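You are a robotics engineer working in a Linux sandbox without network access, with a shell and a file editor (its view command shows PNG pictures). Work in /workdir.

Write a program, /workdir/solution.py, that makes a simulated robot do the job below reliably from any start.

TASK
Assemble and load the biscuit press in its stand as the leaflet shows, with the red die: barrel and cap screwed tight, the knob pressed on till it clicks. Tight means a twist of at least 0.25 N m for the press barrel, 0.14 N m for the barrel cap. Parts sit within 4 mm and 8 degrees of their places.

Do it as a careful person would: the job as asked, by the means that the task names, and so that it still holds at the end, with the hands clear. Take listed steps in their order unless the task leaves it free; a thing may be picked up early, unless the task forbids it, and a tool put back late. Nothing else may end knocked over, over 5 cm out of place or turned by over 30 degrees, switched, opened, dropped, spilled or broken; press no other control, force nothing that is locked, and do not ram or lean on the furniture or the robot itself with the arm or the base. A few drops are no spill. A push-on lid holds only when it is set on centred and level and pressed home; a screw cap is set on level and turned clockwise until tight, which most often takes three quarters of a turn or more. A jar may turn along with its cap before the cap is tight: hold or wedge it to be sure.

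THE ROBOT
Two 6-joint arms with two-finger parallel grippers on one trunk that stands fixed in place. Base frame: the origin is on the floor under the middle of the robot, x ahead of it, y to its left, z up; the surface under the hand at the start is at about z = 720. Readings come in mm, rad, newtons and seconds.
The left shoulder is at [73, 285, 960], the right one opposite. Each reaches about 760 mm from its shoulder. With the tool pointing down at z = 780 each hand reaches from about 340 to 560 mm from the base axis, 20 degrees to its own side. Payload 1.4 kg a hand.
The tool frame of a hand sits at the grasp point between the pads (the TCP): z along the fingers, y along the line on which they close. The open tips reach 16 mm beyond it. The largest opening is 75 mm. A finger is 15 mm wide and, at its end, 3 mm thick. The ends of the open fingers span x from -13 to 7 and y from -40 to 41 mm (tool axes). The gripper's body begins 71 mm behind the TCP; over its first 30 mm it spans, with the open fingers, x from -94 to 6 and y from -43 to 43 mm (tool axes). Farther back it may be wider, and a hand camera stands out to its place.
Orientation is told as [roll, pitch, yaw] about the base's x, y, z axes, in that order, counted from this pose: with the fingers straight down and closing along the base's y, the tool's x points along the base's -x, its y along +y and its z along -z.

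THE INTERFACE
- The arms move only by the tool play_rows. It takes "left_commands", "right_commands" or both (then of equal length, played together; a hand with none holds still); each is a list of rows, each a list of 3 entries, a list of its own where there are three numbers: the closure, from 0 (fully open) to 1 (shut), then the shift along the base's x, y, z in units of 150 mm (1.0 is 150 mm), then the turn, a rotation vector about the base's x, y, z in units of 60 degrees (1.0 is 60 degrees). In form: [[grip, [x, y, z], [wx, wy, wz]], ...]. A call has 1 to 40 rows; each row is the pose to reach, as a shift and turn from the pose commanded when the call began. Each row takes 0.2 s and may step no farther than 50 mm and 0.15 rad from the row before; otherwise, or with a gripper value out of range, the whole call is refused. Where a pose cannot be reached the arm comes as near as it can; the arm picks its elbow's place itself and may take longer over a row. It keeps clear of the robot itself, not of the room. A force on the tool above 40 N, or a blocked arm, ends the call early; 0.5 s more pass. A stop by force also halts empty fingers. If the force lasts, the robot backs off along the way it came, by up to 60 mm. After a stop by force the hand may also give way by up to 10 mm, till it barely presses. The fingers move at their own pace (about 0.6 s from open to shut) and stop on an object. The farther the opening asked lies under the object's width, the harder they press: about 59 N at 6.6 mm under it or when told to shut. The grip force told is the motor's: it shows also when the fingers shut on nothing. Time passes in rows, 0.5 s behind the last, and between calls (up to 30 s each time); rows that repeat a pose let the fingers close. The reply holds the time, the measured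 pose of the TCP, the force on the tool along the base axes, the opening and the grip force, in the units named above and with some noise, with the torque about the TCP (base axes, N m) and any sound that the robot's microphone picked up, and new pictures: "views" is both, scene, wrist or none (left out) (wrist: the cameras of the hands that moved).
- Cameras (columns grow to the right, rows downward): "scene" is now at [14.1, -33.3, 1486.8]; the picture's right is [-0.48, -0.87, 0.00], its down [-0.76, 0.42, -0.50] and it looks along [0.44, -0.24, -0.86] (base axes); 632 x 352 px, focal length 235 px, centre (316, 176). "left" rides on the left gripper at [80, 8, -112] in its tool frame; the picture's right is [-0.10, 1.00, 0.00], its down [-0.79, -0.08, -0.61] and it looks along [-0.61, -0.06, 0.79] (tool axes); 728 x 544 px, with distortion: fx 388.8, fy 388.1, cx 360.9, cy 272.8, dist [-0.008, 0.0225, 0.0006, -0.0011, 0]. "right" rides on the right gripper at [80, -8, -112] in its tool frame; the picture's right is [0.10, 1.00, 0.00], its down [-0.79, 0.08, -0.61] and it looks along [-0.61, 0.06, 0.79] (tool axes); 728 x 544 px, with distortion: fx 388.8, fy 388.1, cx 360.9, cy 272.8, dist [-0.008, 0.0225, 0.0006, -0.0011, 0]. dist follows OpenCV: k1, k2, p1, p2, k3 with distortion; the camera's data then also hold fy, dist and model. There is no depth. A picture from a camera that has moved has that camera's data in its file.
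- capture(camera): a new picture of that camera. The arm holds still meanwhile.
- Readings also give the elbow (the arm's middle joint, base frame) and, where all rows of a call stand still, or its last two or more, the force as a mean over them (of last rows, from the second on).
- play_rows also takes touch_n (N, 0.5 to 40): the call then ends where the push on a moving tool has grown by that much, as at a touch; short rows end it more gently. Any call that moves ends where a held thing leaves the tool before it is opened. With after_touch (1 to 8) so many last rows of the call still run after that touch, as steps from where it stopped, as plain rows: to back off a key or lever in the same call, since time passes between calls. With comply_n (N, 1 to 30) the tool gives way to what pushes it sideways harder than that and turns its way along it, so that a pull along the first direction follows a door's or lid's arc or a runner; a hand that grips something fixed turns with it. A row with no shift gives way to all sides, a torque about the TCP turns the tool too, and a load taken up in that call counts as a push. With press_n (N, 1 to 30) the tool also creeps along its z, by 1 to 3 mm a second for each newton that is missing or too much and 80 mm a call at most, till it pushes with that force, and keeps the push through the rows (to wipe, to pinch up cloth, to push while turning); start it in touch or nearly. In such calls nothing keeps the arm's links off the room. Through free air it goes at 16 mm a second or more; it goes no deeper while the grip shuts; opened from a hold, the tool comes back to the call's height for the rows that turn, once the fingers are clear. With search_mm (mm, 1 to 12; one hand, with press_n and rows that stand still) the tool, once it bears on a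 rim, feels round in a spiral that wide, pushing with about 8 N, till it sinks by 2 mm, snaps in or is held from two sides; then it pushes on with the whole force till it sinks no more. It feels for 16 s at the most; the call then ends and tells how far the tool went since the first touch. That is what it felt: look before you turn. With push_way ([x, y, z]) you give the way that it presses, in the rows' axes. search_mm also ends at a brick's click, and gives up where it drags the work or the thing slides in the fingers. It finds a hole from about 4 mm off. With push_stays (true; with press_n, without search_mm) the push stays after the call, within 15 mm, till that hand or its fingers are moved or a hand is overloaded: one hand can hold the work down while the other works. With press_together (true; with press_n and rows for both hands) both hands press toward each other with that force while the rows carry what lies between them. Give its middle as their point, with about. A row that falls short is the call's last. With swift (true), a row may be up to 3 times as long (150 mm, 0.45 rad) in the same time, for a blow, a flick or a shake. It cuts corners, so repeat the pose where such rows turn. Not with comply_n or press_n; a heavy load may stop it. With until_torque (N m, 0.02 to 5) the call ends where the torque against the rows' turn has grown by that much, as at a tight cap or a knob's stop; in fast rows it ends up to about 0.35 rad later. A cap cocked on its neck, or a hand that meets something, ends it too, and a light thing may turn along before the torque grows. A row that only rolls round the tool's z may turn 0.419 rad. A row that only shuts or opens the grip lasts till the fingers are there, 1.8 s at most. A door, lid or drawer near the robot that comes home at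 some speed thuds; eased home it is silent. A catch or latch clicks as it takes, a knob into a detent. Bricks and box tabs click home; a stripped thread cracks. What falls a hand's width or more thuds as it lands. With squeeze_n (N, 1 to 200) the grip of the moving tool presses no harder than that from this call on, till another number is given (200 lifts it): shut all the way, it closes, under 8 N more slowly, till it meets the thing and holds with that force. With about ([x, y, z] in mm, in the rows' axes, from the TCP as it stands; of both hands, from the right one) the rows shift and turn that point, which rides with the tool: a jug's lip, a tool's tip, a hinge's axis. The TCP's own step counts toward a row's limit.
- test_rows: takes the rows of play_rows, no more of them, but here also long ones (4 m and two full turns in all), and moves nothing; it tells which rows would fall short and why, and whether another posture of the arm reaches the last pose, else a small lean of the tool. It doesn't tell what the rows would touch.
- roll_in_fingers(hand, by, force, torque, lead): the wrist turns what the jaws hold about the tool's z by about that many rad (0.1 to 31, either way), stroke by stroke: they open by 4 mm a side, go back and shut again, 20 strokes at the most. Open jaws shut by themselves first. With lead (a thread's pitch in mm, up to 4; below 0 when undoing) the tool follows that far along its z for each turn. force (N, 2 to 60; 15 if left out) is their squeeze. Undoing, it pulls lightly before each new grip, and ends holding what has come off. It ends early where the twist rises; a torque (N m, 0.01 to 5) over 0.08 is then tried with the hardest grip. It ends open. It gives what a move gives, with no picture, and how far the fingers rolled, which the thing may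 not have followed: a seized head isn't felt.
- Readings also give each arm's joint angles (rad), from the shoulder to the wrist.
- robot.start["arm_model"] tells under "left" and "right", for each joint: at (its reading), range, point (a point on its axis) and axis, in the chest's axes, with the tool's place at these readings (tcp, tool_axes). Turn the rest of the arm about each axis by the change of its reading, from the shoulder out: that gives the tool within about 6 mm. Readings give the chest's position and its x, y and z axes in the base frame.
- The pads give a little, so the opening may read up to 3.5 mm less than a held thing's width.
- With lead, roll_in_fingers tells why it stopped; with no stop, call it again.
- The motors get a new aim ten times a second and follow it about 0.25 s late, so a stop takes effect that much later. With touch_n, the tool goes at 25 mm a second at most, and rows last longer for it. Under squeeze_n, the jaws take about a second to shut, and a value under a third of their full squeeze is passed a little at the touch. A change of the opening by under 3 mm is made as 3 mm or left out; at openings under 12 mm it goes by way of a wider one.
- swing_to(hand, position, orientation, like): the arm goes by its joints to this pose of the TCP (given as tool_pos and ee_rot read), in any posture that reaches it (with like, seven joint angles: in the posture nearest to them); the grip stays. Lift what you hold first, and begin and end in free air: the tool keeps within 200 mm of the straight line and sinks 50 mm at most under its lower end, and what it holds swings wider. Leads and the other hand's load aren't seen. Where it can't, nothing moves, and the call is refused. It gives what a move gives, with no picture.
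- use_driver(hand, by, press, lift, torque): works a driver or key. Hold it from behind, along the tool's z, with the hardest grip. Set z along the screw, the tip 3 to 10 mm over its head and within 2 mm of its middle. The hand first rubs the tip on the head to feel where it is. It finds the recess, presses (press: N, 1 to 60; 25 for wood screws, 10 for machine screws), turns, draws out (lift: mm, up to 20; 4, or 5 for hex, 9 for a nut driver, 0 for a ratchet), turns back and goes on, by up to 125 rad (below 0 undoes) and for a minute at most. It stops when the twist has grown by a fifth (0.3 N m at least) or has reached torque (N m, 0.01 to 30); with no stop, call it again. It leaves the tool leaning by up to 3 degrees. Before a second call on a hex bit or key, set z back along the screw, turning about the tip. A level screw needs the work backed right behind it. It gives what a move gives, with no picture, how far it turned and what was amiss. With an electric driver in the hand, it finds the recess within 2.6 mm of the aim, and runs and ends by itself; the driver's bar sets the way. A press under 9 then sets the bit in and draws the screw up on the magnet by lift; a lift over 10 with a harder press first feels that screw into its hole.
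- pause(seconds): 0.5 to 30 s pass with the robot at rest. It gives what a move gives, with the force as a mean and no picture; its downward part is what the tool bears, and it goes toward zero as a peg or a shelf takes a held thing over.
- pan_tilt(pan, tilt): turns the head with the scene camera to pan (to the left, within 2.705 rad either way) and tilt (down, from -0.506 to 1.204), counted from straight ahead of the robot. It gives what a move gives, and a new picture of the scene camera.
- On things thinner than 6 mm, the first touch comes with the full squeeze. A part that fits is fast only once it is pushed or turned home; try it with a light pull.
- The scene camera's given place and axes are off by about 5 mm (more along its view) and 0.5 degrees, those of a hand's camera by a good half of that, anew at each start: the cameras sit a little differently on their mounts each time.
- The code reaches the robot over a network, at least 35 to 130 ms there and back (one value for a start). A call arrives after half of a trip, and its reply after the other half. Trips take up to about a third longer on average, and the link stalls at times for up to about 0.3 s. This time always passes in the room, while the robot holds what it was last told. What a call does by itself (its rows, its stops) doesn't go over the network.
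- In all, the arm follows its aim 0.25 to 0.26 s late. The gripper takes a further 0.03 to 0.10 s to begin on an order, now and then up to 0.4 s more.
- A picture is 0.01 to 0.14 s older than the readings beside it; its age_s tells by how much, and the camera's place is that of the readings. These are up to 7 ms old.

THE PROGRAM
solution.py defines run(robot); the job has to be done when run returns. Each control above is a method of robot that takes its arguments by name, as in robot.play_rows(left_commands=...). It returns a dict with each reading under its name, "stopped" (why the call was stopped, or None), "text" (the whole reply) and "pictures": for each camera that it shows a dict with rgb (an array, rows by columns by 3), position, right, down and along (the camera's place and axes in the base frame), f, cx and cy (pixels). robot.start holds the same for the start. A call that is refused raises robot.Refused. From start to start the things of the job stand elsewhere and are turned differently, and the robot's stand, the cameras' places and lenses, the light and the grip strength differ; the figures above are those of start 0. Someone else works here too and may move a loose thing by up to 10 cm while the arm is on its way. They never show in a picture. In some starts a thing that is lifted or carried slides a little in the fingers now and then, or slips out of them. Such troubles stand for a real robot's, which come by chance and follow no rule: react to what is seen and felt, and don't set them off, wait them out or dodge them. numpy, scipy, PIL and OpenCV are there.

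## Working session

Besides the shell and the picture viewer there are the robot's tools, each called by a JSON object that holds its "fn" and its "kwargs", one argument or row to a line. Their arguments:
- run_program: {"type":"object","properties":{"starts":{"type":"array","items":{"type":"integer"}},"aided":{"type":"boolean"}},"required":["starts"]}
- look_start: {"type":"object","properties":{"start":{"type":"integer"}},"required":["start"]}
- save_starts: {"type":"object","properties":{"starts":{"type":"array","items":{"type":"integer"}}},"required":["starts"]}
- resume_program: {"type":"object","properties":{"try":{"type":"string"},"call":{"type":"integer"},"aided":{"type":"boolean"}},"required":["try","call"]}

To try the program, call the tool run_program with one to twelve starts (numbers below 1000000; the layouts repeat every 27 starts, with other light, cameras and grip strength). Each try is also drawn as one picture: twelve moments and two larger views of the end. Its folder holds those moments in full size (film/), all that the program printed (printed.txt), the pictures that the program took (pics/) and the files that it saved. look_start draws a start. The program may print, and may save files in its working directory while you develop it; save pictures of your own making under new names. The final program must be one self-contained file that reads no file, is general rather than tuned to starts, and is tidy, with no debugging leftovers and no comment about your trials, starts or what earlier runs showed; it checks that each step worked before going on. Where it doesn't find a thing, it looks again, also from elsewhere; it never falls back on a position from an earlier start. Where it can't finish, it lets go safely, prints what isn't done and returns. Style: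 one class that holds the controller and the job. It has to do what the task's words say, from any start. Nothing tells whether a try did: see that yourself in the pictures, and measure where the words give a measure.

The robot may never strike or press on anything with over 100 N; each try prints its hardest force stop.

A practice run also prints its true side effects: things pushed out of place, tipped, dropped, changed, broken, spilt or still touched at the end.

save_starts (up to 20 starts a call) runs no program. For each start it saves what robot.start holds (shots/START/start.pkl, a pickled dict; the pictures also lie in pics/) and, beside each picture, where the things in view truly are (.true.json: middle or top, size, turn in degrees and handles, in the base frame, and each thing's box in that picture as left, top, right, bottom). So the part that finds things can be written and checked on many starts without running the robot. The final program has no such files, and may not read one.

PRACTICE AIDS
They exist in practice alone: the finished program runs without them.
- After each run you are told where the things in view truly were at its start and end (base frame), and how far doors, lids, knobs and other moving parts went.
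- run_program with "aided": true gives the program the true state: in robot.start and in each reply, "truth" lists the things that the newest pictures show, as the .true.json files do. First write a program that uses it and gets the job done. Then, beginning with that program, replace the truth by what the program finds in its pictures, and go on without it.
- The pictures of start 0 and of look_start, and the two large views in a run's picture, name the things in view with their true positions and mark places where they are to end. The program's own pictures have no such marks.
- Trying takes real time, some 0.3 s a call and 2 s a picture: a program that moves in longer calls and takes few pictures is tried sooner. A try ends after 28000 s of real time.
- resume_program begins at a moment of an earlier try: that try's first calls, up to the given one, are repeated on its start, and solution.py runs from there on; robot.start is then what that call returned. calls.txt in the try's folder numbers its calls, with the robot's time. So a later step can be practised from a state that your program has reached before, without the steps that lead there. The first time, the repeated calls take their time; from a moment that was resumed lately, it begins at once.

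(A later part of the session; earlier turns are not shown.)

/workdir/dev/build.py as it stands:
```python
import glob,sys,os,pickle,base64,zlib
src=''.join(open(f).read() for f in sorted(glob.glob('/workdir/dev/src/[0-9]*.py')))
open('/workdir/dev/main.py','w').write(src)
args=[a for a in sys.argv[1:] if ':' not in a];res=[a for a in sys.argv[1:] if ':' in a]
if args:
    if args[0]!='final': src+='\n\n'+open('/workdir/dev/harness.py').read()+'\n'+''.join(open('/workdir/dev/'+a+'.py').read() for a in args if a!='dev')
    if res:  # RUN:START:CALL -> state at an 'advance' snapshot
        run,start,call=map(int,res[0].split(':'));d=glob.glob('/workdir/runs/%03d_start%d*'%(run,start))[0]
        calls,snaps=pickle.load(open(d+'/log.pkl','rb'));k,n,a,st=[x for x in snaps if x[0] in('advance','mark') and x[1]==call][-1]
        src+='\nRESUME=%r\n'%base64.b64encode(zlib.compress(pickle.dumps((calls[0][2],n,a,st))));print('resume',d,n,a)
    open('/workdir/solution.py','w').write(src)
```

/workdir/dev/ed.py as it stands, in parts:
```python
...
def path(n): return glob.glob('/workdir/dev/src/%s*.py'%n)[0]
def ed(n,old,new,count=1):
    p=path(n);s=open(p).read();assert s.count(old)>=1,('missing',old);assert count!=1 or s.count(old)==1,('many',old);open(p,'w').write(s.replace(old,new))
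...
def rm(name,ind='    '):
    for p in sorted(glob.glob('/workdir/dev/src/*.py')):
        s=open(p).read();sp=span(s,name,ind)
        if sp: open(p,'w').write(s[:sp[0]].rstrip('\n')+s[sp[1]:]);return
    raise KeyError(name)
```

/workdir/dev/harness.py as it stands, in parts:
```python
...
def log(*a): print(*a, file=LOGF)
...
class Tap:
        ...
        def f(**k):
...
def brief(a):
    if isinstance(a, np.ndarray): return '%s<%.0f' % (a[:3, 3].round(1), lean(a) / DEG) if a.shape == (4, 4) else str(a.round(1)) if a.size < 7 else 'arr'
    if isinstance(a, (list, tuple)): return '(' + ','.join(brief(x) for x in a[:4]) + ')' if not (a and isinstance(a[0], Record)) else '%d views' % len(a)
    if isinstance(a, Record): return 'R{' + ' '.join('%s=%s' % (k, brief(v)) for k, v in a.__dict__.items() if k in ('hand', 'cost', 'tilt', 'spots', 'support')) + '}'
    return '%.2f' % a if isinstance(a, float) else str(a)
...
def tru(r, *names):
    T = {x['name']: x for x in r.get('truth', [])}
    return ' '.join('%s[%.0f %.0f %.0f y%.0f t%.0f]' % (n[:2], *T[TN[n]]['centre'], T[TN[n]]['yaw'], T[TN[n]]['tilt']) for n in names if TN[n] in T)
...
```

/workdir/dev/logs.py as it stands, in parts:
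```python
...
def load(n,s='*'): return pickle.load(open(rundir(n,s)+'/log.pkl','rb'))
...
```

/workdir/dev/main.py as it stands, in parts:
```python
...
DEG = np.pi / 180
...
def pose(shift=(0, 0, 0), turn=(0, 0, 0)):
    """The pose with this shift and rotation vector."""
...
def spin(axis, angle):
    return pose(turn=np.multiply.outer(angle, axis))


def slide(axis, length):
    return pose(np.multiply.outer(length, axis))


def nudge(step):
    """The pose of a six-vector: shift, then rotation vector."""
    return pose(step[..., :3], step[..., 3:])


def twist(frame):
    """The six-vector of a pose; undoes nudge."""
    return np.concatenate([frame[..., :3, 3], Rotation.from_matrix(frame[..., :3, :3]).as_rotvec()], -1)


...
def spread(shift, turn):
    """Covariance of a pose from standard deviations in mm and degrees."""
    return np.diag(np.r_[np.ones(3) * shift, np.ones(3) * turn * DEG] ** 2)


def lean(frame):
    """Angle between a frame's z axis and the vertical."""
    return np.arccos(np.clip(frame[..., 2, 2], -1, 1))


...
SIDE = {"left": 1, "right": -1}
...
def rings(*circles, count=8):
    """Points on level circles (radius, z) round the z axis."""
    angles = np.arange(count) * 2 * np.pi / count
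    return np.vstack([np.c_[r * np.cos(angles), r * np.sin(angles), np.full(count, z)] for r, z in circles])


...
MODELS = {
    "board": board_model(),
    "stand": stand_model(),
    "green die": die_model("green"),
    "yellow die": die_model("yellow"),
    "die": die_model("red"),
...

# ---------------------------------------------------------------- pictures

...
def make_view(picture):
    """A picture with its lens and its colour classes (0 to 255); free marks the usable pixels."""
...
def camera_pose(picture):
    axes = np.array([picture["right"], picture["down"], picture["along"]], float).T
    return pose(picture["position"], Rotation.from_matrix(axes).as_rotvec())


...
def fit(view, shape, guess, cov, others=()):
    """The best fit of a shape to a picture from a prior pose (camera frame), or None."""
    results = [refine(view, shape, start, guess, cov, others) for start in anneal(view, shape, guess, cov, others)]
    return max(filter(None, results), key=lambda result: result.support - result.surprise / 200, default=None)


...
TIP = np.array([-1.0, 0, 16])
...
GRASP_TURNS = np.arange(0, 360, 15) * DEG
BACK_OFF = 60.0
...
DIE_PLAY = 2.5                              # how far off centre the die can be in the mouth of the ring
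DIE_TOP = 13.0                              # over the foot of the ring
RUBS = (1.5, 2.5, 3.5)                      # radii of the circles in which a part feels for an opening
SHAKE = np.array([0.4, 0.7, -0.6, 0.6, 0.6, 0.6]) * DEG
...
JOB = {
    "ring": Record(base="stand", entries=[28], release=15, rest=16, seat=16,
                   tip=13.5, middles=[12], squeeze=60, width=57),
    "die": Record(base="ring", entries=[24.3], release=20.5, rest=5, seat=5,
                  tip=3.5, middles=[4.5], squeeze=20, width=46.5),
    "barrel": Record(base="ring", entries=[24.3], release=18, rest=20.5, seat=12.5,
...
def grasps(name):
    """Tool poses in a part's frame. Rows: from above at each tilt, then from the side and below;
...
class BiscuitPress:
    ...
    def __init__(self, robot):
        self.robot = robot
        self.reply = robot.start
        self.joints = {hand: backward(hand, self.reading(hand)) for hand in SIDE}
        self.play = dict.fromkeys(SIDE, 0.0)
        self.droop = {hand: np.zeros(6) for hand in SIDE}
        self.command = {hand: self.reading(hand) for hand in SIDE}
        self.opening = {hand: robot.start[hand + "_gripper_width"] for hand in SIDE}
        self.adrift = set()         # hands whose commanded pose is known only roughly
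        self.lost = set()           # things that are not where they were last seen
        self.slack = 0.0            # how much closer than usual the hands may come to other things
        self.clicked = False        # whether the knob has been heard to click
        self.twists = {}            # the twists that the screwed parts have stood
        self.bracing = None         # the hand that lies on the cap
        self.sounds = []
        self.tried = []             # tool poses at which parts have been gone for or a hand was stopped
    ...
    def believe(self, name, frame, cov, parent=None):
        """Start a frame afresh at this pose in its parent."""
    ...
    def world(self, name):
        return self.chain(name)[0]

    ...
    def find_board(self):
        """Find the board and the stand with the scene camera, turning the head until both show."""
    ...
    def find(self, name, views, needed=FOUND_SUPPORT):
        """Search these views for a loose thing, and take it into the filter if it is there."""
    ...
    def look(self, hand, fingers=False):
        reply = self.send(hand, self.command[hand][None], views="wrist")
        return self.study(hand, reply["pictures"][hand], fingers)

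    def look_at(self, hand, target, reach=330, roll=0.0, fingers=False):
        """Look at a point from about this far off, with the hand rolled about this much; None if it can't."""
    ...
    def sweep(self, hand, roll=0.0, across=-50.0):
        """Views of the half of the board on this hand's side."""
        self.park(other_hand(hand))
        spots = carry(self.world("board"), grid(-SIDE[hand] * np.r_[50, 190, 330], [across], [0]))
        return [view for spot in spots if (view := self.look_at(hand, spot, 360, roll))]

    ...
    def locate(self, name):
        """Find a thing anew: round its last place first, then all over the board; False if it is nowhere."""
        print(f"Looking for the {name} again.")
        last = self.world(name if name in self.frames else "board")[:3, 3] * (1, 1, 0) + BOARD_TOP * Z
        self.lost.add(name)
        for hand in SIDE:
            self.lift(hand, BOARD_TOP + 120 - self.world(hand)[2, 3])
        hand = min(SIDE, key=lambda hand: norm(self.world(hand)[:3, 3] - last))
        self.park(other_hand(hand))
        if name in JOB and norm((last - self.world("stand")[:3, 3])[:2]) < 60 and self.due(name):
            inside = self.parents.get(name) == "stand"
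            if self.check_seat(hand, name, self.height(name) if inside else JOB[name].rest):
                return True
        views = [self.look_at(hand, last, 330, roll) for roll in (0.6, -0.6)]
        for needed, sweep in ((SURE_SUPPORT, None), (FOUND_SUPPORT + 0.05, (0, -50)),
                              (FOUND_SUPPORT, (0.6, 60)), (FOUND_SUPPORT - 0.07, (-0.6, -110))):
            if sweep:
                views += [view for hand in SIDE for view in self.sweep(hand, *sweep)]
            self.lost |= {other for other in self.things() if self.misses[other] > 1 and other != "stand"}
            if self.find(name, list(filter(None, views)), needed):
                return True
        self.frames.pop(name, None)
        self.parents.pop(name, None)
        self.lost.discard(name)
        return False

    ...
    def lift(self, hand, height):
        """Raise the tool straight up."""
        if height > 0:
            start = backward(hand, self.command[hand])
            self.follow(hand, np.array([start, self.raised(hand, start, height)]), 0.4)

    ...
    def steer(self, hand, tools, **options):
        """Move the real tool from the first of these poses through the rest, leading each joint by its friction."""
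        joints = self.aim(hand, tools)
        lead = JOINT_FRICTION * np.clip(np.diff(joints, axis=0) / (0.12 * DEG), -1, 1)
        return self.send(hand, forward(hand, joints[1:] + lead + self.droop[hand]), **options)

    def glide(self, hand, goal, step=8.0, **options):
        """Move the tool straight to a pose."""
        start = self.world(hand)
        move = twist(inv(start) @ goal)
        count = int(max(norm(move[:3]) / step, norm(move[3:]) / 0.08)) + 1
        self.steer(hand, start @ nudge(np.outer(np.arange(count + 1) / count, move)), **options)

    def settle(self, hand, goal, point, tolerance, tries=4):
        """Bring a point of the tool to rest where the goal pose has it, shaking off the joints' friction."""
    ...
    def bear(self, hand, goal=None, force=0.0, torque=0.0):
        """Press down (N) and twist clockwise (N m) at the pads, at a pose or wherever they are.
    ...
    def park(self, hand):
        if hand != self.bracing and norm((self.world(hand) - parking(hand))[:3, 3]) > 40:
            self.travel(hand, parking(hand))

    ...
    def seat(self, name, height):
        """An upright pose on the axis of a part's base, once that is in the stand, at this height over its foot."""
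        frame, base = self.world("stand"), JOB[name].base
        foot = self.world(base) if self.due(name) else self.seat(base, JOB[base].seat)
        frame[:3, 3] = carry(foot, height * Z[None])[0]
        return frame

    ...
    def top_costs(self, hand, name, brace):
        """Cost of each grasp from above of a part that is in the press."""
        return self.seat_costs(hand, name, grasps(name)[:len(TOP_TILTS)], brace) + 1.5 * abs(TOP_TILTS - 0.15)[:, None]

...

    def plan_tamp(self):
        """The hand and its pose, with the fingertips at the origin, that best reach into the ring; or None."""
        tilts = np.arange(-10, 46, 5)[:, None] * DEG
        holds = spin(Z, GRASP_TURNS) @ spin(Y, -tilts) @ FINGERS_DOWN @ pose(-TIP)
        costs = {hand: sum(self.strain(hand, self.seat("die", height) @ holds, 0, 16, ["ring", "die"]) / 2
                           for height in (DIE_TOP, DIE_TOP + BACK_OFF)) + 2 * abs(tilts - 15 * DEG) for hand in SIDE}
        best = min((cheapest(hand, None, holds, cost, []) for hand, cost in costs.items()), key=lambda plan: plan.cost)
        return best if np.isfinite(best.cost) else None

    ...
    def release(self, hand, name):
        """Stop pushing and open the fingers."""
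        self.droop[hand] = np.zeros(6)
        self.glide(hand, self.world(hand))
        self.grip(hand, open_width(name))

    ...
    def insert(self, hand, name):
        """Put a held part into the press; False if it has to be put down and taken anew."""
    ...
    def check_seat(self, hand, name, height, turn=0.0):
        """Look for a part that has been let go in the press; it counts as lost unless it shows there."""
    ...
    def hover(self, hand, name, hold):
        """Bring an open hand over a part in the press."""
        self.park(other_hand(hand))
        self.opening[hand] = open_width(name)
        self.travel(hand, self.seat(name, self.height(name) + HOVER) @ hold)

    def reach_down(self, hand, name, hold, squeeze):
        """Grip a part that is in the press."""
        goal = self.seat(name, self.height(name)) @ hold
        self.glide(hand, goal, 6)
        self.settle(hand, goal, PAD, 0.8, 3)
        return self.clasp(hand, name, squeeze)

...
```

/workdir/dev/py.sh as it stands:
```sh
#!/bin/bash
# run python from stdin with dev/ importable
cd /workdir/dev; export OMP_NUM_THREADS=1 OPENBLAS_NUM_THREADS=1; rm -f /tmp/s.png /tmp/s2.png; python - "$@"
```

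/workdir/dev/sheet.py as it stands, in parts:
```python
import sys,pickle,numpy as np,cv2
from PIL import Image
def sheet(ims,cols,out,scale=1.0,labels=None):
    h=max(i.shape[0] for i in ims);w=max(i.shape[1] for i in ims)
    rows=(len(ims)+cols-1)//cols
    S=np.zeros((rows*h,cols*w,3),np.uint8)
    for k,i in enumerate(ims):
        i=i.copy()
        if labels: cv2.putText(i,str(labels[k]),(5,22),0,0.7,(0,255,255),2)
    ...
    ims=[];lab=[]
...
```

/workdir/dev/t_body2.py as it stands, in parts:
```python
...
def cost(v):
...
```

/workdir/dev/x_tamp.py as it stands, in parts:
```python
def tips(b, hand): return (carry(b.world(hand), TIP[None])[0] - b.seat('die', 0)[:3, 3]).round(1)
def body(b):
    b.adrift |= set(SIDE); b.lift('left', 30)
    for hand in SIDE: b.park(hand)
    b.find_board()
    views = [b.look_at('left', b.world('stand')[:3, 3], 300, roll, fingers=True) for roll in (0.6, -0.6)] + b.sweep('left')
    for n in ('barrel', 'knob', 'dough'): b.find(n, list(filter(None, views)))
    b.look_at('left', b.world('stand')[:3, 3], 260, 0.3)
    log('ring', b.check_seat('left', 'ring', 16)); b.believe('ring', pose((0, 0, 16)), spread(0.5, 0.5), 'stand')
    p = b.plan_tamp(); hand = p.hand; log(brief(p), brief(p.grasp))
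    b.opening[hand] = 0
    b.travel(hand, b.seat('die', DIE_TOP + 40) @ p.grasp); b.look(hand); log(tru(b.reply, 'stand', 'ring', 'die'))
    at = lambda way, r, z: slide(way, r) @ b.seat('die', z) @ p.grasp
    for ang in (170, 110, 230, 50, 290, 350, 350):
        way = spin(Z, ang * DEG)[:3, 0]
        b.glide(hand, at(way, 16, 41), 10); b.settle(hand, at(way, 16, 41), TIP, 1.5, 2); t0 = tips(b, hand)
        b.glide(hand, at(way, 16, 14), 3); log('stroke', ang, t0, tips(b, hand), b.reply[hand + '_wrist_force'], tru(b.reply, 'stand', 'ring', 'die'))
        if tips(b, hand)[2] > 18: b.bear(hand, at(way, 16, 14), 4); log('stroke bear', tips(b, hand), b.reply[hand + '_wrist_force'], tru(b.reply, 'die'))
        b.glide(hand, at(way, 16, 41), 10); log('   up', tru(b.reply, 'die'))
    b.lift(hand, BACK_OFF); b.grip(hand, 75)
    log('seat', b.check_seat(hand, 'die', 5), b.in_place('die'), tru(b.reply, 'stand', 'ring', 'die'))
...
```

```bash
cd /workdir; python dev/build.py >/dev/null; cd dev; ./py.sh <<'E'
import sys,json,glob;sys.path.insert(0,'/workdir/dev')
from main import *
from PIL import Image
from sheet import sheet
np.set_printoptions(precision=1,suppress=True,linewidth=220)
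d='/workdir/runs/036_start110/pics/'
S=pose((557,151,730),Z*-138*DEG)
ims=[]
for n in (513,515,517,525,527,530,532,534,544,546,548,557,559,561,564,566,574,576,578,586,588,599,601,603,605,607,615,617,619,628,630,632,634,636):
    p=json.load(open(d+'%d_left.json'%n));p['rgb']=np.array(Image.open(d+'%d_left.png'%n).convert('RGB'))
    v=make_view(p);eye=camera_pose(p)
    r=fit(v,MODELS['stand'],inv(eye)@S,spread(14,3))
    if r is None: print(n,'none');continue
    out='%d stand %.2f'%(n,r.support)
    rr=fit(v,MODELS['ring'],r.frame@pose((0,0,16)),spread(1,1),[(MODELS['stand'],r.frame)])
    if rr:
        out+=' ring %.2f %s'%(rr.support,twist(inv(r.frame)@rr.frame)[:3])
        rd=fit(v,MODELS['die'],rr.frame@pose((0,0,5)),spread((0.6,0.6,1.5),(0.5,0.5,1)),[(MODELS['stand'],r.frame),(MODELS['ring'],rr.frame)])
        out+=' die '+('None' if rd is None else '%.2f n%d %s'%(rd.support,rd.count,twist(inv(rr.frame)@rd.frame)[:3]))
    print(out,' eye',(inv(r.frame))[:3,3])
E
```

```text
513 stand 0.68 ring 0.31 [-0.5  0.1 15.3] die 0.66 n53 [ 0.4 -0.9  2.9]  eye [ 74.7 -18.7 223. ]
515 stand 0.59 ring 0.33 [-0.5  0.2 15.5] die 0.70 n54 [ 0.1 -1.4  3.1]  eye [ 74.1 -15.9 185.9]
517 stand 0.60 ring 0.28 [ 0.4  0.3 14.2] die 0.88 n51 [-1.2 -1.7  4.9]  eye [ 72.   -9.6 170.4]
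525 stand 0.47 ring 0.57 [-0.7  0.1 16.2] die None  eye [  58.  -196.2   80.7]
527 stand 0.47 ring 0.52 [-0.3  0.6 14.7] die 0.91 n23 [0.  0.1 6.5]  eye [  57.8 -193.2  103.5]
530 stand 0.58 ring 0.42 [ 0.3  0.1 15.4] die 0.65 n77 [-0.3 -0.7  1.8]  eye [ 10.5   3.3 244.2]
532 stand 0.56 ring 0.39 [ 0.1  0.3 17.1] die 0.75 n79 [-0.2  0.5  3.2]  eye [ 19.4  13.8 205.9]
534 stand 0.56 ring 0.37 [-0.2 -0.  16.4] die 1.00 n75 [-0.2 -1.2 -2.2]  eye [ 21.6  19.6 188.4]
544 stand 0.60 ring 0.38 [ 0.1 -0.4 14.5] die 0.66 n56 [ 0.8 -0.9  2.6]  eye [ 72.8  18.1 231.2]
546 stand 0.63 ring 0.34 [-0.  -0.4 15. ] die 0.72 n67 [0.6 0.6 3.3]  eye [ 45.5  13.9 201. ]
548 stand 0.59 ring 0.33 [ 1.3 -0.3 16.7] die 0.88 n77 [-0.3  0.1  2.3]  eye [ 29.6  13.1 187.3]
557 stand 0.66 ring 0.43 [-0.2 -0.4 15.7] die 0.84 n37 [0.3 0.1 4. ]  eye [ 137.5 -222.2  280.7]
559 stand 0.49 ring 0.43 [-0.6 -0.3 15.9] die 0.88 n35 [ 0.4 -0.   4.1]  eye [  49.9 -318.7  287.5]
561 stand 0.62 ring 0.28 [ 0.7 -1.  16.7] die 0.57 n79 [-0.6  0.3  4.8]  eye [-56.5   3.3 234.4]
564 stand 0.53 ring 0.28 [ 0.7 -0.3 15.5] die 0.50 n84 [ 0.2 -1.6  5.5]  eye [-61.7   2.7 191.4]
566 stand 0.45 ring 0.28 [-0.2 -0.4 18.8] die 0.55 n70 [0.2 0.7 5. ]  eye [-60.6   2.6 175.5]
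574 stand 0.44 ring 0.34 [-0.3 -0.4 14.6] die 0.74 n35 [ 0.4 -0.1  6.7]  eye [-109.3 -137.3  138.1]
576 stand 0.44 ring 0.46 [-0.7  0.  15.9] die 0.88 n31 [ 1.  -0.8  5.3]  eye [ -96.6 -123.9  109.1]
578 stand 0.39 ring 0.49 [-0.3 -0.7 16.3] die 0.96 n27 [ 0.7 -0.6  4.5]  eye [ -86.9 -111.9   92.2]
586 stand 0.52 ring 0.70 [-0.3 -0.9 16.9] die None  eye [ 160.5 -113.2   85.1]
588 stand 0.56 ring 0.65 [ 0.7 -0.9 16.7] die 0.87 n26 [0.2 0.2 4.1]  eye [ 160.4 -117.9  115.9]
599 stand 0.61 ring 0.40 [ 1.2 -1.5 18. ] die 0.87 n39 [ 0.1 -0.2  3.2]  eye [ 101.4 -101.2  186.4]
601 stand 0.67 ring 0.41 [-0.2  0.3 15.2] die 0.80 n40 [0.2 0.  3.4]  eye [ 104.1 -102.8  182.3]
603 stand 0.69 ring 0.37 [ 1.1  0.6 17.9] die 0.86 n42 [ 0.4 -0.3  3.4]  eye [122.7  56.4 200.9]
605 stand 0.65 ring 0.39 [ 0.3  0.8 17.4] die 0.80 n40 [ 0.1 -0.6  5.8]  eye [124.7  55.5 152.6]
607 stand 0.60 ring 0.50 [ 1.4  0.7 18. ] die 0.87 n39 [ 0.4 -0.5  3.8]  eye [106.5  53.9 137.5]
615 stand 0.56 ring 0.42 [-0.7  0.2 15.6] die 0.78 n72 [ 0.9 -1.2  2.4]  eye [ 35.8 -11.  236.7]
617 stand 0.57 ring 0.41 [-0.6 -0.2 16.1] die 0.68 n73 [ 1.  -0.9  2.3]  eye [ 35.2  -1.3 205.9]
619 stand 0.60 ring 0.38 [-0.8 -0.8 16.1] die 0.77 n65 [1.1 0.9 3.2]  eye [ 40.4   7.  184.9]
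628 stand 0.56 ring 0.81 [ 0.6 -1.  16.4] die None  eye [ 159.1 -122.2   72.1]
630 stand 0.47 ring 0.57 [ 0.  -1.  16.2] die 0.92 n24 [-0.   0.   6.3]  eye [ 165.1 -124.8  102.6]
632 stand 0.60 ring 0.27 [-0.  -0.4 17.3] die 0.55 n85 [-0.2  0.9  5.4]  eye [-57.5   9.1 234.6]
634 stand 0.53 ring 0.26 [-0.3  0.7 17.3] die 0.60 n68 [-0.   0.6  4.6]  eye [-64.1   9.  193.7]
636 stand 0.55 ring 0.29 [ 0.6  0.5 16.3] die 0.68 n63 [0.1 0.7 4.7]  eye [-67.1   8.5 169.4]
```

```bash
cd /workdir/dev; ./py.sh <<'E'
import sys,json,glob;sys.path.insert(0,'/workdir/dev')
from main import *
from PIL import Image
from sheet import sheet
np.set_printoptions(precision=1,suppress=True,linewidth=220)
d='/workdir/runs/036_start110/pics/'
S=pose((557,151,730),Z*-138*DEG)
ims=[]
ns=[int(f.split('/')[-1][:3]) for f in sorted(glob.glob(d+'*_left.png'))]
for n in [n for n in ns if 360<n<515]:
    p=json.load(open(d+'%d_left.json'%n));p['rgb']=np.array(Image.open(d+'%d_left.png'%n).convert('RGB'))
    v=make_view(p);eye=camera_pose(p)
    r=fit(v,MODELS['stand'],inv(eye)@S,spread(14,3))
    if r is None or r.support<0.3: print(n,'none');continue
    out='%d stand %.2f'%(n,r.support)
    R=r.frame@pose((0,0,16))
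    rr=fit(v,MODELS['ring'],R,spread(1,1),[(MODELS['stand'],r.frame)])
    out+=' ring %.2f'%(rr.support if rr else 0)
    for cov in (spread((0.6,0.6,1.5),(0.5,0.5,1)),spread((1.6,1.6,6),6)):
        rd=fit(v,MODELS['die'],R@pose((0,0,5)),cov,[(MODELS['stand'],r.frame),(MODELS['ring'],R)])
        out+=' | die '+('None' if rd is None else '%.2f/%.0f n%d %s <%.0f'%(rd.support,rd.surprise,rd.count,(inv(R)@rd.frame)[:3,3],lean(inv(R)@rd.frame)/DEG))
    print(out,' eye',(inv(r.frame))[:3,3].round())
E
```

```text
362 stand 0.47 ring 0.34 | die 0.14/4 n43 [-0.2  0.2  7.7] <0 | die 0.89/12 n114 [-0.3  0.4 25.8] <0  eye [  54. -110.  134.]
373 stand 0.57 ring 0.34 | die 0.12/0 n46 [-0.2 -0.   5.5] <0 | die 0.73/12 n81 [ 0.8  0.2 20.7] <13  eye [  52. -107.  185.]
375 stand 0.57 ring 0.43 | die 0.25/1 n46 [ 0.4 -0.4  6.2] <0 | die 0.35/7 n94 [ 0.9  1.3 16.8] <9  eye [-119.  -52.  194.]
377 stand 0.58 ring 0.38 | die 0.28/1 n47 [ 0.3 -0.3  6.2] <0 | die 0.43/6 n98 [-0.4  1.  18.1] <6  eye [-119.  -52.  197.]
379 stand 0.64 ring 0.40 | die 0.18/0 n42 [-0.   0.   5.4] <0 | die 0.46/8 n89 [-0.4  2.  19.4] <5  eye [140. -23. 182.]
381 stand 0.63 ring 0.39 | die 0.04/0 n42 [-0.  -0.   5.1] <0 | die 0.53/11 n85 [ 1.9  0.4 20.5] <9  eye [127. -20. 152.]
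383 stand 0.64 ring 0.38 | die 0.06/0 n44 [ 0.  -0.2  5. ] <0 | die 0.56/8 n72 [ 0.6  1.3 19.3] <8  eye [127. -25. 181.]
385 stand 0.49 ring 0.41 | die 0.11/1 n44 [-0.   0.1  6.1] <0 | die 0.66/11 n61 [-1.7  0.6 19.3] <11  eye [  60. -132.  175.]
387 stand 0.51 ring 0.36 | die 0.22/2 n44 [-0.3  0.1  6.7] <0 | die 0.69/13 n67 [-1.3 -1.5 19.9] <13  eye [  61. -133.  186.]
390 stand 0.58 ring 0.36 | die 0.11/0 n36 [-0.  -0.   4.8] <0 | die 0.48/14 n72 [-0.4  0.9 19.9] <16  eye [ -36. -163.  157.]
392 stand 0.60 ring 0.39 | die 0.10/0 n36 [0.1 0.1 5.7] <0 | die 0.51/15 n73 [-0.   0.6 20. ] <17  eye [ -38. -143.  127.]
394 stand 0.56 ring 0.31 | die 0.10/2 n36 [0.  0.1 7. ] <0 | die 0.48/14 n75 [ 0.1  0.9 20.2] <17  eye [ -36. -129.  106.]
401 stand 0.60 ring 0.39 | die 0.15/0 n35 [0.  0.  5.3] <0 | die 0.41/13 n89 [ 0.4  0.1 20.5] <15  eye [ -32. -132.  119.]
403 stand 0.54 ring 0.40 | die 0.13/8 n52 [0.6 1.1 7.7] <0 | die 0.75/13 n64 [ 0.  -1.8 20.6] <13  eye [ 77. -89. 167.]
406 stand 0.58 ring 0.36 | die 0.27/9 n69 [-1.3  0.1  8. ] <0 | die 0.56/8 n64 [ 0.4  1.9 18. ] <9  eye [ 65. -70. 179.]
412 stand 0.73 ring 0.19 | die 0.32/13 n37 [-1.4  0.3  9. ] <0 | die 0.47/7 n41 [-0.4  2.2 17.5] <4  eye [ 57. -85. 261.]
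415 stand 0.66 ring 0.38 | die 0.17/0 n47 [0.1 0.2 5.5] <0 | die 0.64/8 n58 [ 1.1  1.6 18.7] <7  eye [ 126. -106.  216.]
417 stand 0.58 ring 0.33 | die 0.30/14 n93 [-1.1 -1.5  8. ] <0 | die 0.63/13 n63 [-1.7  4.4 13. ] <9  eye [ 81.  27. 226.]
419 stand 0.61 ring 0.32 | die 0.34/13 n76 [-1.2  1.3  8. ] <0 | die 0.53/7 n103 [-1.8 -1.3 16. ] <8  eye [ 76.  29. 188.]
421 stand 0.56 ring 0.36 | die 0.15/4 n64 [-0.9  0.7  6.2] <0 | die 0.60/12 n87 [ 1.9  2.  21.8] <5  eye [ 73.  33. 168.]
432 stand 0.60 ring 0.33 | die 0.37/1 n79 [0.5 0.2 4.8] <0 | die 0.91/10 n75 [-2.3  3.8 11.4] <6  eye [ 42.   9. 242.]
434 stand 0.56 ring 0.32 | die 0.49/2 n97 [-0.6  0.4  6. ] <0 | die 0.83/7 n78 [-1.4  2.9 12.3] <7  eye [ 23.   4. 207.]
437 stand 0.57 ring 0.39 | die 0.75/6 n79 [0.6 0.  8.2] <0 | die 0.82/5 n100 [ 0.3 -0.9 10.2] <11  eye [  6.   3. 193.]
445 stand 0.51 ring 0.38 | die 0.23/1 n44 [ 0.3 -0.1  6.1] <0 | die 0.58/7 n84 [-2.1  0.1 18.4] <5  eye [-94. -97. 184.]
447 stand 0.52 ring 0.39 | die 0.15/0 n42 [0.1 0.  5.8] <0 | die 0.46/8 n90 [-1.  -1.  19.4] <6  eye [-87. -90. 147.]
449 stand 0.51 ring 0.40 | die 0.31/1 n47 [ 0.3 -0.1  6.3] <0 | die 0.52/6 n79 [-1.3  0.9 17.7] <4  eye [-87. -90. 185.]
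451 stand 0.61 ring 0.40 | die 0.12/3 n50 [0.4 0.7 6.7] <0 | die 0.68/10 n60 [ 0.1  1.6 18.3] <12  eye [  87. -115.  178.]
453 stand 0.56 ring 0.38 | die 0.14/0 n47 [0.1 0.1 5.8] <0 | die 0.73/12 n88 [ 1.6 -0.7 21.7] <10  eye [  89. -115.  191.]
455 stand 0.46 ring 0.39 | die 0.17/1 n44 [-0.1  0.2  6.7] <0 | die 0.45/8 n99 [-0.5  1.1 19.5] <7  eye [   1. -144.  183.]
457 stand 0.49 ring 0.42 | die 0.06/0 n43 [ 0.1 -0.   5.2] <0 | die 0.52/11 n83 [ 0.2  0.5 19.2] <14  eye [  -5. -133.  146.]
459 stand 0.48 ring 0.33 | die 0.22/1 n44 [0.2 0.2 6.5] <0 | die 0.59/12 n89 [ 0.3 -2.7 21.9] <7  eye [  -7. -133.  181.]
461 stand 0.60 ring 0.29 | die 0.44/3 n79 [-0.6 -0.9  5.4] <0 | die 0.96/11 n73 [-2.7  3.4 11.8] <8  eye [ 32.  19. 240.]
464 stand 0.56 ring 0.27 | die 0.42/7 n106 [-1.3 -0.8  6.1] <0 | die 0.63/6 n54 [-2.3  2.9  3.2] <6  eye [ 31.  24. 204.]
466 stand 0.58 ring 0.26 | die 0.39/9 n89 [-1.3  1.1  6. ] <0 | die 0.60/17 n80 [-2.1  5.2 14.8] <10  eye [ 37.  32. 182.]
475 stand 0.59 ring 0.39 | die 0.56/1 n79 [ 0.3 -0.5  6. ] <0 | die 0.88/11 n75 [-2.8  2.9 13.6] <10  eye [ -3.   7. 248.]
477 stand 0.53 ring 0.35 | die 0.53/1 n77 [-0.1  0.2  3.9] <0 | die 0.64/4 n71 [-1.8  1.5 10.7] <6  eye [-21.  18. 208.]
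479 stand 0.64 ring 0.39 | die 0.57/7 n83 [-1.5  0.3  6.1] <0 | die 0.73/4 n72 [-2.5  0.9  9.8] <4  eye [-32.   6. 190.]
488 stand 0.64 ring 0.39 | die 0.12/0 n39 [-0.1 -0.1  5.7] <0 | die 0.61/10 n80 [-0.1 -0.1 19.4] <12  eye [162.  14. 165.]
490 stand 0.59 ring 0.41 | die 0.07/0 n35 [0.  0.  4.8] <0 | die 0.48/10 n75 [-1.9 -0.7 18.4] <12  eye [144.  13. 130.]
492 stand 0.55 ring 0.38 | die 0.07/0 n44 [-0.1 -0.1  5.4] <0 | die 0.55/11 n80 [ 0.3 -0.3 21. ] <12  eye [149.  11. 160.]
494 stand 0.63 ring 0.42 | die 0.08/3 n49 [0.4 0.7 6.2] <0 | die 0.71/9 n60 [ 0.7  0.8 19.2] <11  eye [ 104. -107.  174.]
496 stand 0.65 ring 0.40 | die 0.13/1 n47 [0.3 0.4 5.8] <0 | die 0.75/10 n64 [ 0.7  1.1 18.6] <12  eye [ 103. -108.  184.]
498 stand 0.64 ring 0.33 | die 0.48/5 n104 [-0.3 -1.3  5. ] <0 | die 0.94/9 n80 [-2.4  3.6  8.9] <8  eye [ -5. -34. 244.]
500 stand 0.61 ring 0.24 | die 0.47/13 n95 [0.5 2.  6.5] <0 | die 0.93/11 n75 [-2.7  3.5 11.2] <9  eye [-14. -29. 209.]
502 stand 0.51 ring 0.25 | die 0.61/29 n83 [-2.1  2.5  5.8] <0 | die 0.71/7 n77 [-2.   2.6 11.1] <8  eye [-19. -37. 191.]
513 stand 0.68 ring 0.31 | die 0.62/5 n53 [ 0.3 -1.1  3.1] <0 | die 0.88/2 n57 [-0.7 -1.2  1.5] <5  eye [ 75. -19. 223.]
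```

```bash
cd /workdir/dev; cat > x_jig.py <<'E'

def body(b):
    b.adrift |= set(SIDE); b.lift('left', 30)
    for hand in SIDE: b.park(hand)
    b.find_board()
    views = [b.look_at('left', b.world('stand')[:3, 3], 300, roll, fingers=True) for roll in (0.6, -0.6)] + b.sweep('left')
    for n in ('barrel', 'knob', 'dough'): b.find(n, list(filter(None, views)))
    b.look_at('left', b.world('stand')[:3, 3], 260, 0.3)
    log('ring', b.check_seat('left', 'ring', 16)); b.believe('ring', pose((0, 0, 16)), spread(0.5, 0.5), 'stand')
    hand = 'left'; cost = b.top_costs(hand, 'ring', None); cost += 5 * abs(np.sin(GRASP_TURNS))
    hold = slide(Z, 2) @ grasps('ring')[np.unravel_index(cost.argmin(), cost.shape)]; log(cost.min(), brief(hold))
    b.hover(hand, 'ring', hold); b.look(hand); T = lambda s: log(s, b.reply[hand + '_gripper_width'], b.reply[hand + '_wrist_force'], tru(b.reply, 'stand', 'ring', 'die'))
    T('start'); log(b.reach_down(hand, 'ring', hold, 60)); T('clasp')
    goal = b.world(hand); F = b.seat('ring', 16); rel = inv(F) @ goal
    for r in (1.5, 3):
        turns = np.outer(np.sin(np.arange(24) * np.pi / 3), Z) * DEG
        circle = np.pad(np.c_[rings((1, 0), count=24), turns], ((1, 1), (0, 0)))
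        b.steer(hand, F @ nudge(r * circle) @ rel); T('rub %g' % r)
    for amp in (1, 2, 4):
        zig = np.pad(np.outer((-1.0) ** np.arange(16), Z), ((1, 1), (3, 0))) * DEG
        b.steer(hand, F @ nudge(amp * zig) @ rel); T('twist %g' % amp)
    for h in (3, 6):
        zig = np.pad(np.outer(np.arange(16) // 2 % 2, Z), ((1, 1), (0, 3)))
        b.steer(hand, F @ nudge(h * zig) @ rel); T('pump %g' % h)
    b.glide(hand, slide(Z, 7) @ goal, 3); b.look(hand); T('up')
    for ax in (X, Y):
        zig = np.pad(np.outer((-1.0) ** (np.arange(16) // 2), ax), ((1, 1), (3, 0))) * DEG
        b.steer(hand, slide(Z, 7) @ F @ nudge(4 * zig) @ rel); T('rock')
    b.release(hand, 'ring'); T('drop'); b.lift(hand, BACK_OFF); b.look(hand); T('end')
_run = run
def run(robot):
    for h in SIDE: robot.start['pictures'][h] = robot.capture(camera=h)['pictures'][h]
    _run(robot)
E
cd ..; python dev/build.py x_jig
```

```text
(no output)
```

{"fn": "resume_program", "kwargs": {
  "try": "036_start110",
  "call": 324,
  "aided": true
}}

```text
start 110: the program ran to its end; ended at 833 s after 41 calls; force stops 0; side effects: none; picture: runs/042_start110/film.png
truly, at the start (base frame, mm): press stand middle [557.0, 151.0, 744.0], turned -138.0 degrees; winged nose ring middle [249.0, 190.0, 742.0], turned 68.0 degrees; flower die middle [380.0, 189.0, 734.0], turned 40.0 degrees; dough log middle [375.0, 48.0, 765.0], turned -80.0 degrees; plunger middle [627.0, -139.0, 763.0], turned 151.0 degrees; press barrel middle [464.0, 227.0, 757.0], turned 127.0 degrees; barrel cap middle [539.0, -161.0, 739.0], turned -113.0 degrees; plunger knob middle [634.0, 89.0, 744.0], turned 116.0 degrees; white prep board middle [432.0, 138.0, 725.0], turned -49.0 degrees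; clover die middle [262.0, 341.0, 734.0], turned -49.0 degrees; ring die middle [339.0, 375.0, 734.0], turned -49.0 degrees; biscuit press leaflet middle [612.0, 446.0, 1005.0], turned -46.0 degrees
truly, at the end (base frame, mm): press stand middle [557.0, 151.0, 744.0], turned -138.0 degrees; winged nose ring middle [557.0, 151.0, 758.0], turned -138.0 degrees; flower die middle [560.0, 150.0, 763.0], turned 60.0 degrees; dough log middle [375.0, 48.0, 765.0], turned -80.0 degrees; plunger middle [627.0, -139.0, 763.0], turned 151.0 degrees; press barrel middle [491.0, 250.0, 757.0], turned 39.0 degrees; barrel cap middle [539.0, -161.0, 739.0], turned -113.0 degrees; plunger knob middle [634.0, 89.0, 744.0], turned 116.0 degrees; white prep board middle [432.0, 138.0, 725.0], turned -49.0 degrees; green prep board middle [467.0, 184.0, 590.0], turned -45.0 degrees; pasta roller crank middle [847.0, 218.0, 928.0], turned to -0.0 degrees (shut 0.0, open 360.0); biscuit press leaflet middle [612.0, 446.0, 1005.0], turned -46.0 degrees; clover die middle [262.0, 341.0, 734.0], turned -49.0 degrees
truly, parts that move: pasta roller crank turns from 0 (shut) to 360 (open) degrees: -0 at the start, -0 to -0 on the way, -0 at the end
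```

```bash
cd /workdir; cut -c1-220 runs/042_start110/out.txt | tail -32
```

```text
#13 t758 find knob 4 views -> True 0.6s
#13 t758 find dough 4 views -> True 0.5s
   #15 look left stand:0.61/4 board:0.55/0 knob:0.80/0 barrel:0.86/9
#15 t768 check_seat left ring 16
   #16 look left stand:0.74/1 board:0.56/0 knob:0.79/0 barrel:0.86/1 ring:0.41/4
ring True
1.11606955399738 [-5.1  0.  32.4]<158
   #18 look left stand:0.71/7 board:0.52/0 knob:0.73/7 barrel:0.61/3 ring:0.36/10
start 74.9 [0.3, 0.5, 0.9] st[557 151 744 y-138 t0] ri[557 151 758 y-139 t0] di[560 150 763 y58 t37]
   #23 left 1 {'squeeze_n': 60} F [-0.3, -0.5, -0.1] M [-0.01, -0.01, 0.0] w 56.9 59.8 | 
True
clasp 56.9 [-0.9, 0.1, -0.4] st[557 151 744 y-138 t0] ri[557 151 759 y-138 t0] di[560 150 764 y59 t36]
rub 1.5 56.9 [-0.8, 1.3, -0.5] st[557 151 744 y-138 t0] ri[557 151 759 y-138 t0] di[560 149 764 y59 t36]
rub 3 56.9 [-6.7, 1.9, 0.0] st[557 151 744 y-138 t0] ri[557 151 758 y-138 t0] di[560 150 763 y59 t36]
twist 1 56.9 [1.3, -0.8, 0.7] st[557 151 744 y-138 t0] ri[557 151 758 y-138 t0] di[560 150 763 y59 t36]
twist 2 56.9 [-4.0, 1.3, 0.4] st[557 151 744 y-138 t0] ri[557 151 758 y-138 t0] di[560 150 763 y59 t36]
twist 4 56.9 [4.6, -1.6, 0.0] st[557 151 744 y-138 t0] ri[557 151 758 y-138 t0] di[560 150 763 y60 t36]
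pump 3 56.9 [-1.9, 0.6, 0.6] st[557 151 744 y-138 t0] ri[557 151 758 y-138 t0] di[560 150 763 y59 t36]
pump 6 56.9 [4.3, -2.1, 3.1] st[557 151 744 y-138 t0] ri[557 151 758 y-138 t0] di[560 150 763 y60 t36]
   #33 look left stand:0.67/12 board:0.64/0 knob:0.78/2 barrel:0.66/0 !ring:0.19/3
up 56.9 [1.1, -0.6, -0.3] st[557 151 744 y-138 t0] ri[557 151 762 y-138 t0] di[560 150 767 y59 t36]
rock 56.9 [-7.0, 3.2, 0.6] st[557 151 744 y-138 t0] ri[557 151 765 y-138 t1] di[559 150 770 y60 t37]
rock 56.9 [-4.0, 1.2, -0.6] st[557 151 744 y-138 t0] ri[556 151 766 y-138 t1] di[559 150 771 y60 t37]
drop 74.9 [1.8, 0.0, -0.3] st[557 151 744 y-138 t0] ri[557 151 758 y-138 t0] di[560 150 763 y60 t36]
   #39 look left stand:0.65/1 board:0.59/0 knob:0.78/2 barrel:0.63/1 ring:0.36/3
end 74.9 [1.1, 0.4, 0.8] st[557 151 744 y-138 t0] ri[557 151 758 y-138 t0] di[560 150 763 y60 t36]
end board None [437.2 139.4 724.5]<0 [437.2 139.4 730. ]<0
end stand board [559.  153.2 743.6]<0 [ 69.4 101.1  -0.4]<0
end knob board [636.8  92.3 744.6]<0 [166.4 120.    0.3]<0
end dough board [376.1  46.4 764.9]<0 [  30.3 -107.     0.1]<0
end barrel board [489.7 251.3 758.7]<90 [-99.9 114.   28.3]<90
end ring stand [557.9 153.  759.4]<0 [-0.9  0.6 17.4]<0
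```

```bash
cd /workdir/dev; python - <<'E'
s=open('x_tamp.py').read()
a=s.index("    for ang in"); b=s.index("    b.lift(hand, BACK_OFF); b.grip")
s=s[:a]+'''    for ang, r in ((342, 22), (342, 20), (342, 18), (342, 12)):
        way = spin(Z, ang * DEG)[:3, 0]
        b.glide(hand, at(way, r, 41), 10); b.settle(hand, at(way, r, 41), TIP, 1.0, 3); t0 = tips(b, hand)
        b.glide(hand, at(way, r, 24), 3); log('stroke', ang, r, t0, tips(b, hand), b.reply[hand + '_wrist_force'], tru(b.reply, 'stand', 'ring', 'die'))
        for f in (4, 10, 18):
            if tips(b, hand)[2] > 26: b.bear(hand, at(way, r, 24), f); log('stroke bear', tips(b, hand), b.reply[hand + '_wrist_force'], tru(b.reply, 'die'))
        b.glide(hand, at(way, r, 41), 10); log('   up', tru(b.reply, 'die'))
'''+s[b:]
open('x_tamp.py','w').write(s)
E
cd ..; python dev/build.py x_tamp
```

```text
(no output)
```

{"fn": "resume_program", "kwargs": {
  "try": "036_start110",
  "call": 324,
  "aided": true
}}

```text
start 110: the program ran to its end; ended at 835 s after 63 calls; force stops 0; side effects: none; picture: runs/043_start110/film.png
truly, at the start (base frame, mm): press stand middle [557.0, 151.0, 744.0], turned -138.0 degrees; winged nose ring middle [249.0, 190.0, 742.0], turned 68.0 degrees; flower die middle [380.0, 189.0, 734.0], turned 40.0 degrees; dough log middle [375.0, 48.0, 765.0], turned -80.0 degrees; plunger middle [627.0, -139.0, 763.0], turned 151.0 degrees; press barrel middle [464.0, 227.0, 757.0], turned 127.0 degrees; barrel cap middle [539.0, -161.0, 739.0], turned -113.0 degrees; plunger knob middle [634.0, 89.0, 744.0], turned 116.0 degrees; white prep board middle [432.0, 138.0, 725.0], turned -49.0 degrees; clover die middle [262.0, 341.0, 734.0],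 turned -49.0 degrees; ring die middle [339.0, 375.0, 734.0], turned -49.0 degrees; biscuit press leaflet middle [612.0, 446.0, 1005.0], turned -46.0 degrees
truly, at the end (base frame, mm): press stand middle [557.0, 151.0, 744.0], turned -138.0 degrees; winged nose ring middle [558.0, 151.0, 758.0], turned -139.0 degrees; flower die middle [560.0, 150.0, 762.0], turned 61.0 degrees; dough log middle [375.0, 48.0, 765.0], turned -80.0 degrees; plunger middle [627.0, -139.0, 763.0], turned 151.0 degrees; press barrel middle [491.0, 250.0, 757.0], turned 39.0 degrees; barrel cap middle [539.0, -161.0, 739.0], turned -113.0 degrees; plunger knob middle [634.0, 89.0, 744.0], turned 116.0 degrees; white prep board middle [432.0, 138.0, 725.0], turned -49.0 degrees; pasta roller crank middle [847.0, 218.0, 928.0], turned to -0.0 degrees (shut 0.0, open 360.0); green prep board middle [467.0, 184.0, 590.0], turned -45.0 degrees; biscuit press leaflet middle [612.0, 446.0, 1005.0], turned -46.0 degrees; clover die middle [262.0, 341.0, 734.0], turned -49.0 degrees; pasta roller front roll middle [939.0, 362.0, 1000.0], turned to 0.0 degrees (shut 0.0, open 360.0)
truly, parts that move: pasta roller crank turns from 0 (shut) to 360 (open) degrees: -0 at the start, -0 to -0 on the way, -0 at the end; pasta roller front roll turns from 0 (shut) to 360 (open) degrees: 0 at the start, 0 to 0 on the way, 0 at the end
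```

```bash
cd /workdir; grep -E "stroke|up |seat" runs/043_start110/out.txt | cut -c1-220
```

```text
#15 t768 check_seat left ring 16
stroke 342 22 [19.7 -6.3 39.7] [19.6 -6.7 35.4] [-2.3, 0.7, 3.7] st[557 151 744 y-138 t0] ri[557 151 758 y-139 t0] di[560 150 763 y59 t34]
stroke bear [19.6 -6.4 34.1] [-2.2, 0.4, 5.7] di[560 150 762 y59 t33]
stroke bear [19.6 -5.7 31.9] [-2.6, 1.7, 11.7] di[560 150 762 y59 t32]
stroke bear [19.1 -5.  29.9] [-3.5, 0.6, 19.1] di[560 150 762 y59 t31]
   up di[560 150 762 y59 t32]
stroke 342 20 [19.8 -5.5 42. ] [20.3 -6.6 34.9] [0.9, -0.4, 5.2] st[557 151 744 y-138 t0] ri[558 151 758 y-139 t0] di[560 150 763 y59 t32]
stroke bear [20.6 -6.5 34.1] [1.7, 0.2, 7.5] di[560 150 763 y59 t32]
stroke bear [20.  -5.9 32. ] [-1.6, -0.2, 11.1] di[560 150 763 y59 t30]
stroke bear [19.7 -5.4 29. ] [-1.3, 0.5, 18.8] di[560 150 762 y59 t27]
   up di[560 150 763 y60 t29]
stroke 342 18 [16.3 -6.  40.6] [16.6 -5.2 32.2] [1.4, 0.5, 4.3] st[557 151 744 y-138 t0] ri[558 151 758 y-139 t0] di[560 150 763 y60 t28]
stroke bear [16.3 -5.  30.8] [-3.8, 0.3, 5.6] di[560 150 762 y60 t28]
stroke bear [16.7 -4.9 29.7] [4.0, 0.0, 12.8] di[560 150 762 y60 t27]
stroke bear [15.4 -3.9 26.9] [-1.5, 0.4, 19.1] di[560 150 762 y60 t27]
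   up di[560 150 762 y60 t28]
stroke 342 12 [10.5 -4.2 40.2] [11.7 -4.2 28.8] [1.0, 0.3, 4.0] st[557 151 744 y-138 t0] ri[558 151 758 y-139 t0] di[560 150 762 y60 t29]
stroke bear [11.5 -4.  28.3] [0.8, -0.2, 5.8] di[560 150 762 y60 t29]
stroke bear [11.1 -3.3 26.7] [-0.5, 1.0, 10.4] di[560 150 762 y60 t29]
stroke bear [10.1 -2.6 24.5] [0.2, -0.3, 18.4] di[560 150 762 y60 t28]
   up di[560 150 762 y61 t29]
#60 t835 check_seat left die 5
seat True False st[557 151 744 y-138 t0] ri[558 151 758 y-139 t0] di[560 150 762 y61 t29]
```

```bash
cd /workdir/dev; ./py.sh <<'E'
import sys;sys.path.insert(0,'/workdir/dev')
from ed import *
rm('plan_tamp')
ed(4,"DIE_TOP = 13.0                              # over the foot of the ring\n","")
ed(5,'''            inside = self.parents.get(name) == "stand"
            if self.check_seat(hand, name, self.height(name) if inside else JOB[name].rest):
                return True
''','''            height = self.height(name) if self.parents.get(name) == "stand" else JOB[name].rest
            if name != "plunger":       # the others sink to their places by themselves
                height = np.clip(height, JOB[name].seat, JOB[name].rest)
            if self.check_seat(hand, name, height):
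                return True
''')
E
cd ..; python dev/build.py dev; diff -r dev/src dev/src_036 | head -60
```

```text
diff -r dev/src/1_geometry.py dev/src_036/1_geometry.py
215,220d214
< def upper_arm(frames):
<     """Centres of balls along the upper arm."""
<     root, elbow = frames[1][..., None, :3, 3], frames[2][..., None, :3, 3]
<     return root + np.linspace(0, 1, 8)[:, None] * (elbow - root)
< 
< 
diff -r dev/src/5_finding.py dev/src_036/5_finding.py
138c138
<         """Look at a point from about this far off, with the hand rolled about this much; None if it can't."""
---
>         """Look at a point from about this far off, with the hand rolled about this much."""
148,153c148
<         try:
<             self.travel(hand, tools[cost.argmin()])
<         except InterruptedError as stop:
<             if "out of reach" not in str(stop):
<                 raise
<             return None
---
>         self.travel(hand, tools[cost.argmin()])
188,191c183,184
<             height = self.height(name) if self.parents.get(name) == "stand" else JOB[name].rest
<             if name != "plunger":       # the others sink to their places by themselves
<                 height = np.clip(height, JOB[name].seat, JOB[name].rest)
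<             if self.check_seat(hand, name, height):
---
>             inside = self.parents.get(name) == "stand"
>             if self.check_seat(hand, name, self.height(name) if inside else JOB[name].rest):
diff -r dev/src/6_motion.py dev/src_036/6_motion.py
31,32c31
<         limb = norm(read[:, :, None] - upper_arm(joint_frames(hand, joints[near]))[:, None], axis=-1).min(2) - 32
<         own = np.min([distance(TRUNK, read), distance(ARM_FOOT, read - shoulder(hand)), limb], 0)
---
>         own = np.minimum(distance(TRUNK, read), distance(ARM_FOOT, read - shoulder(hand)))
```

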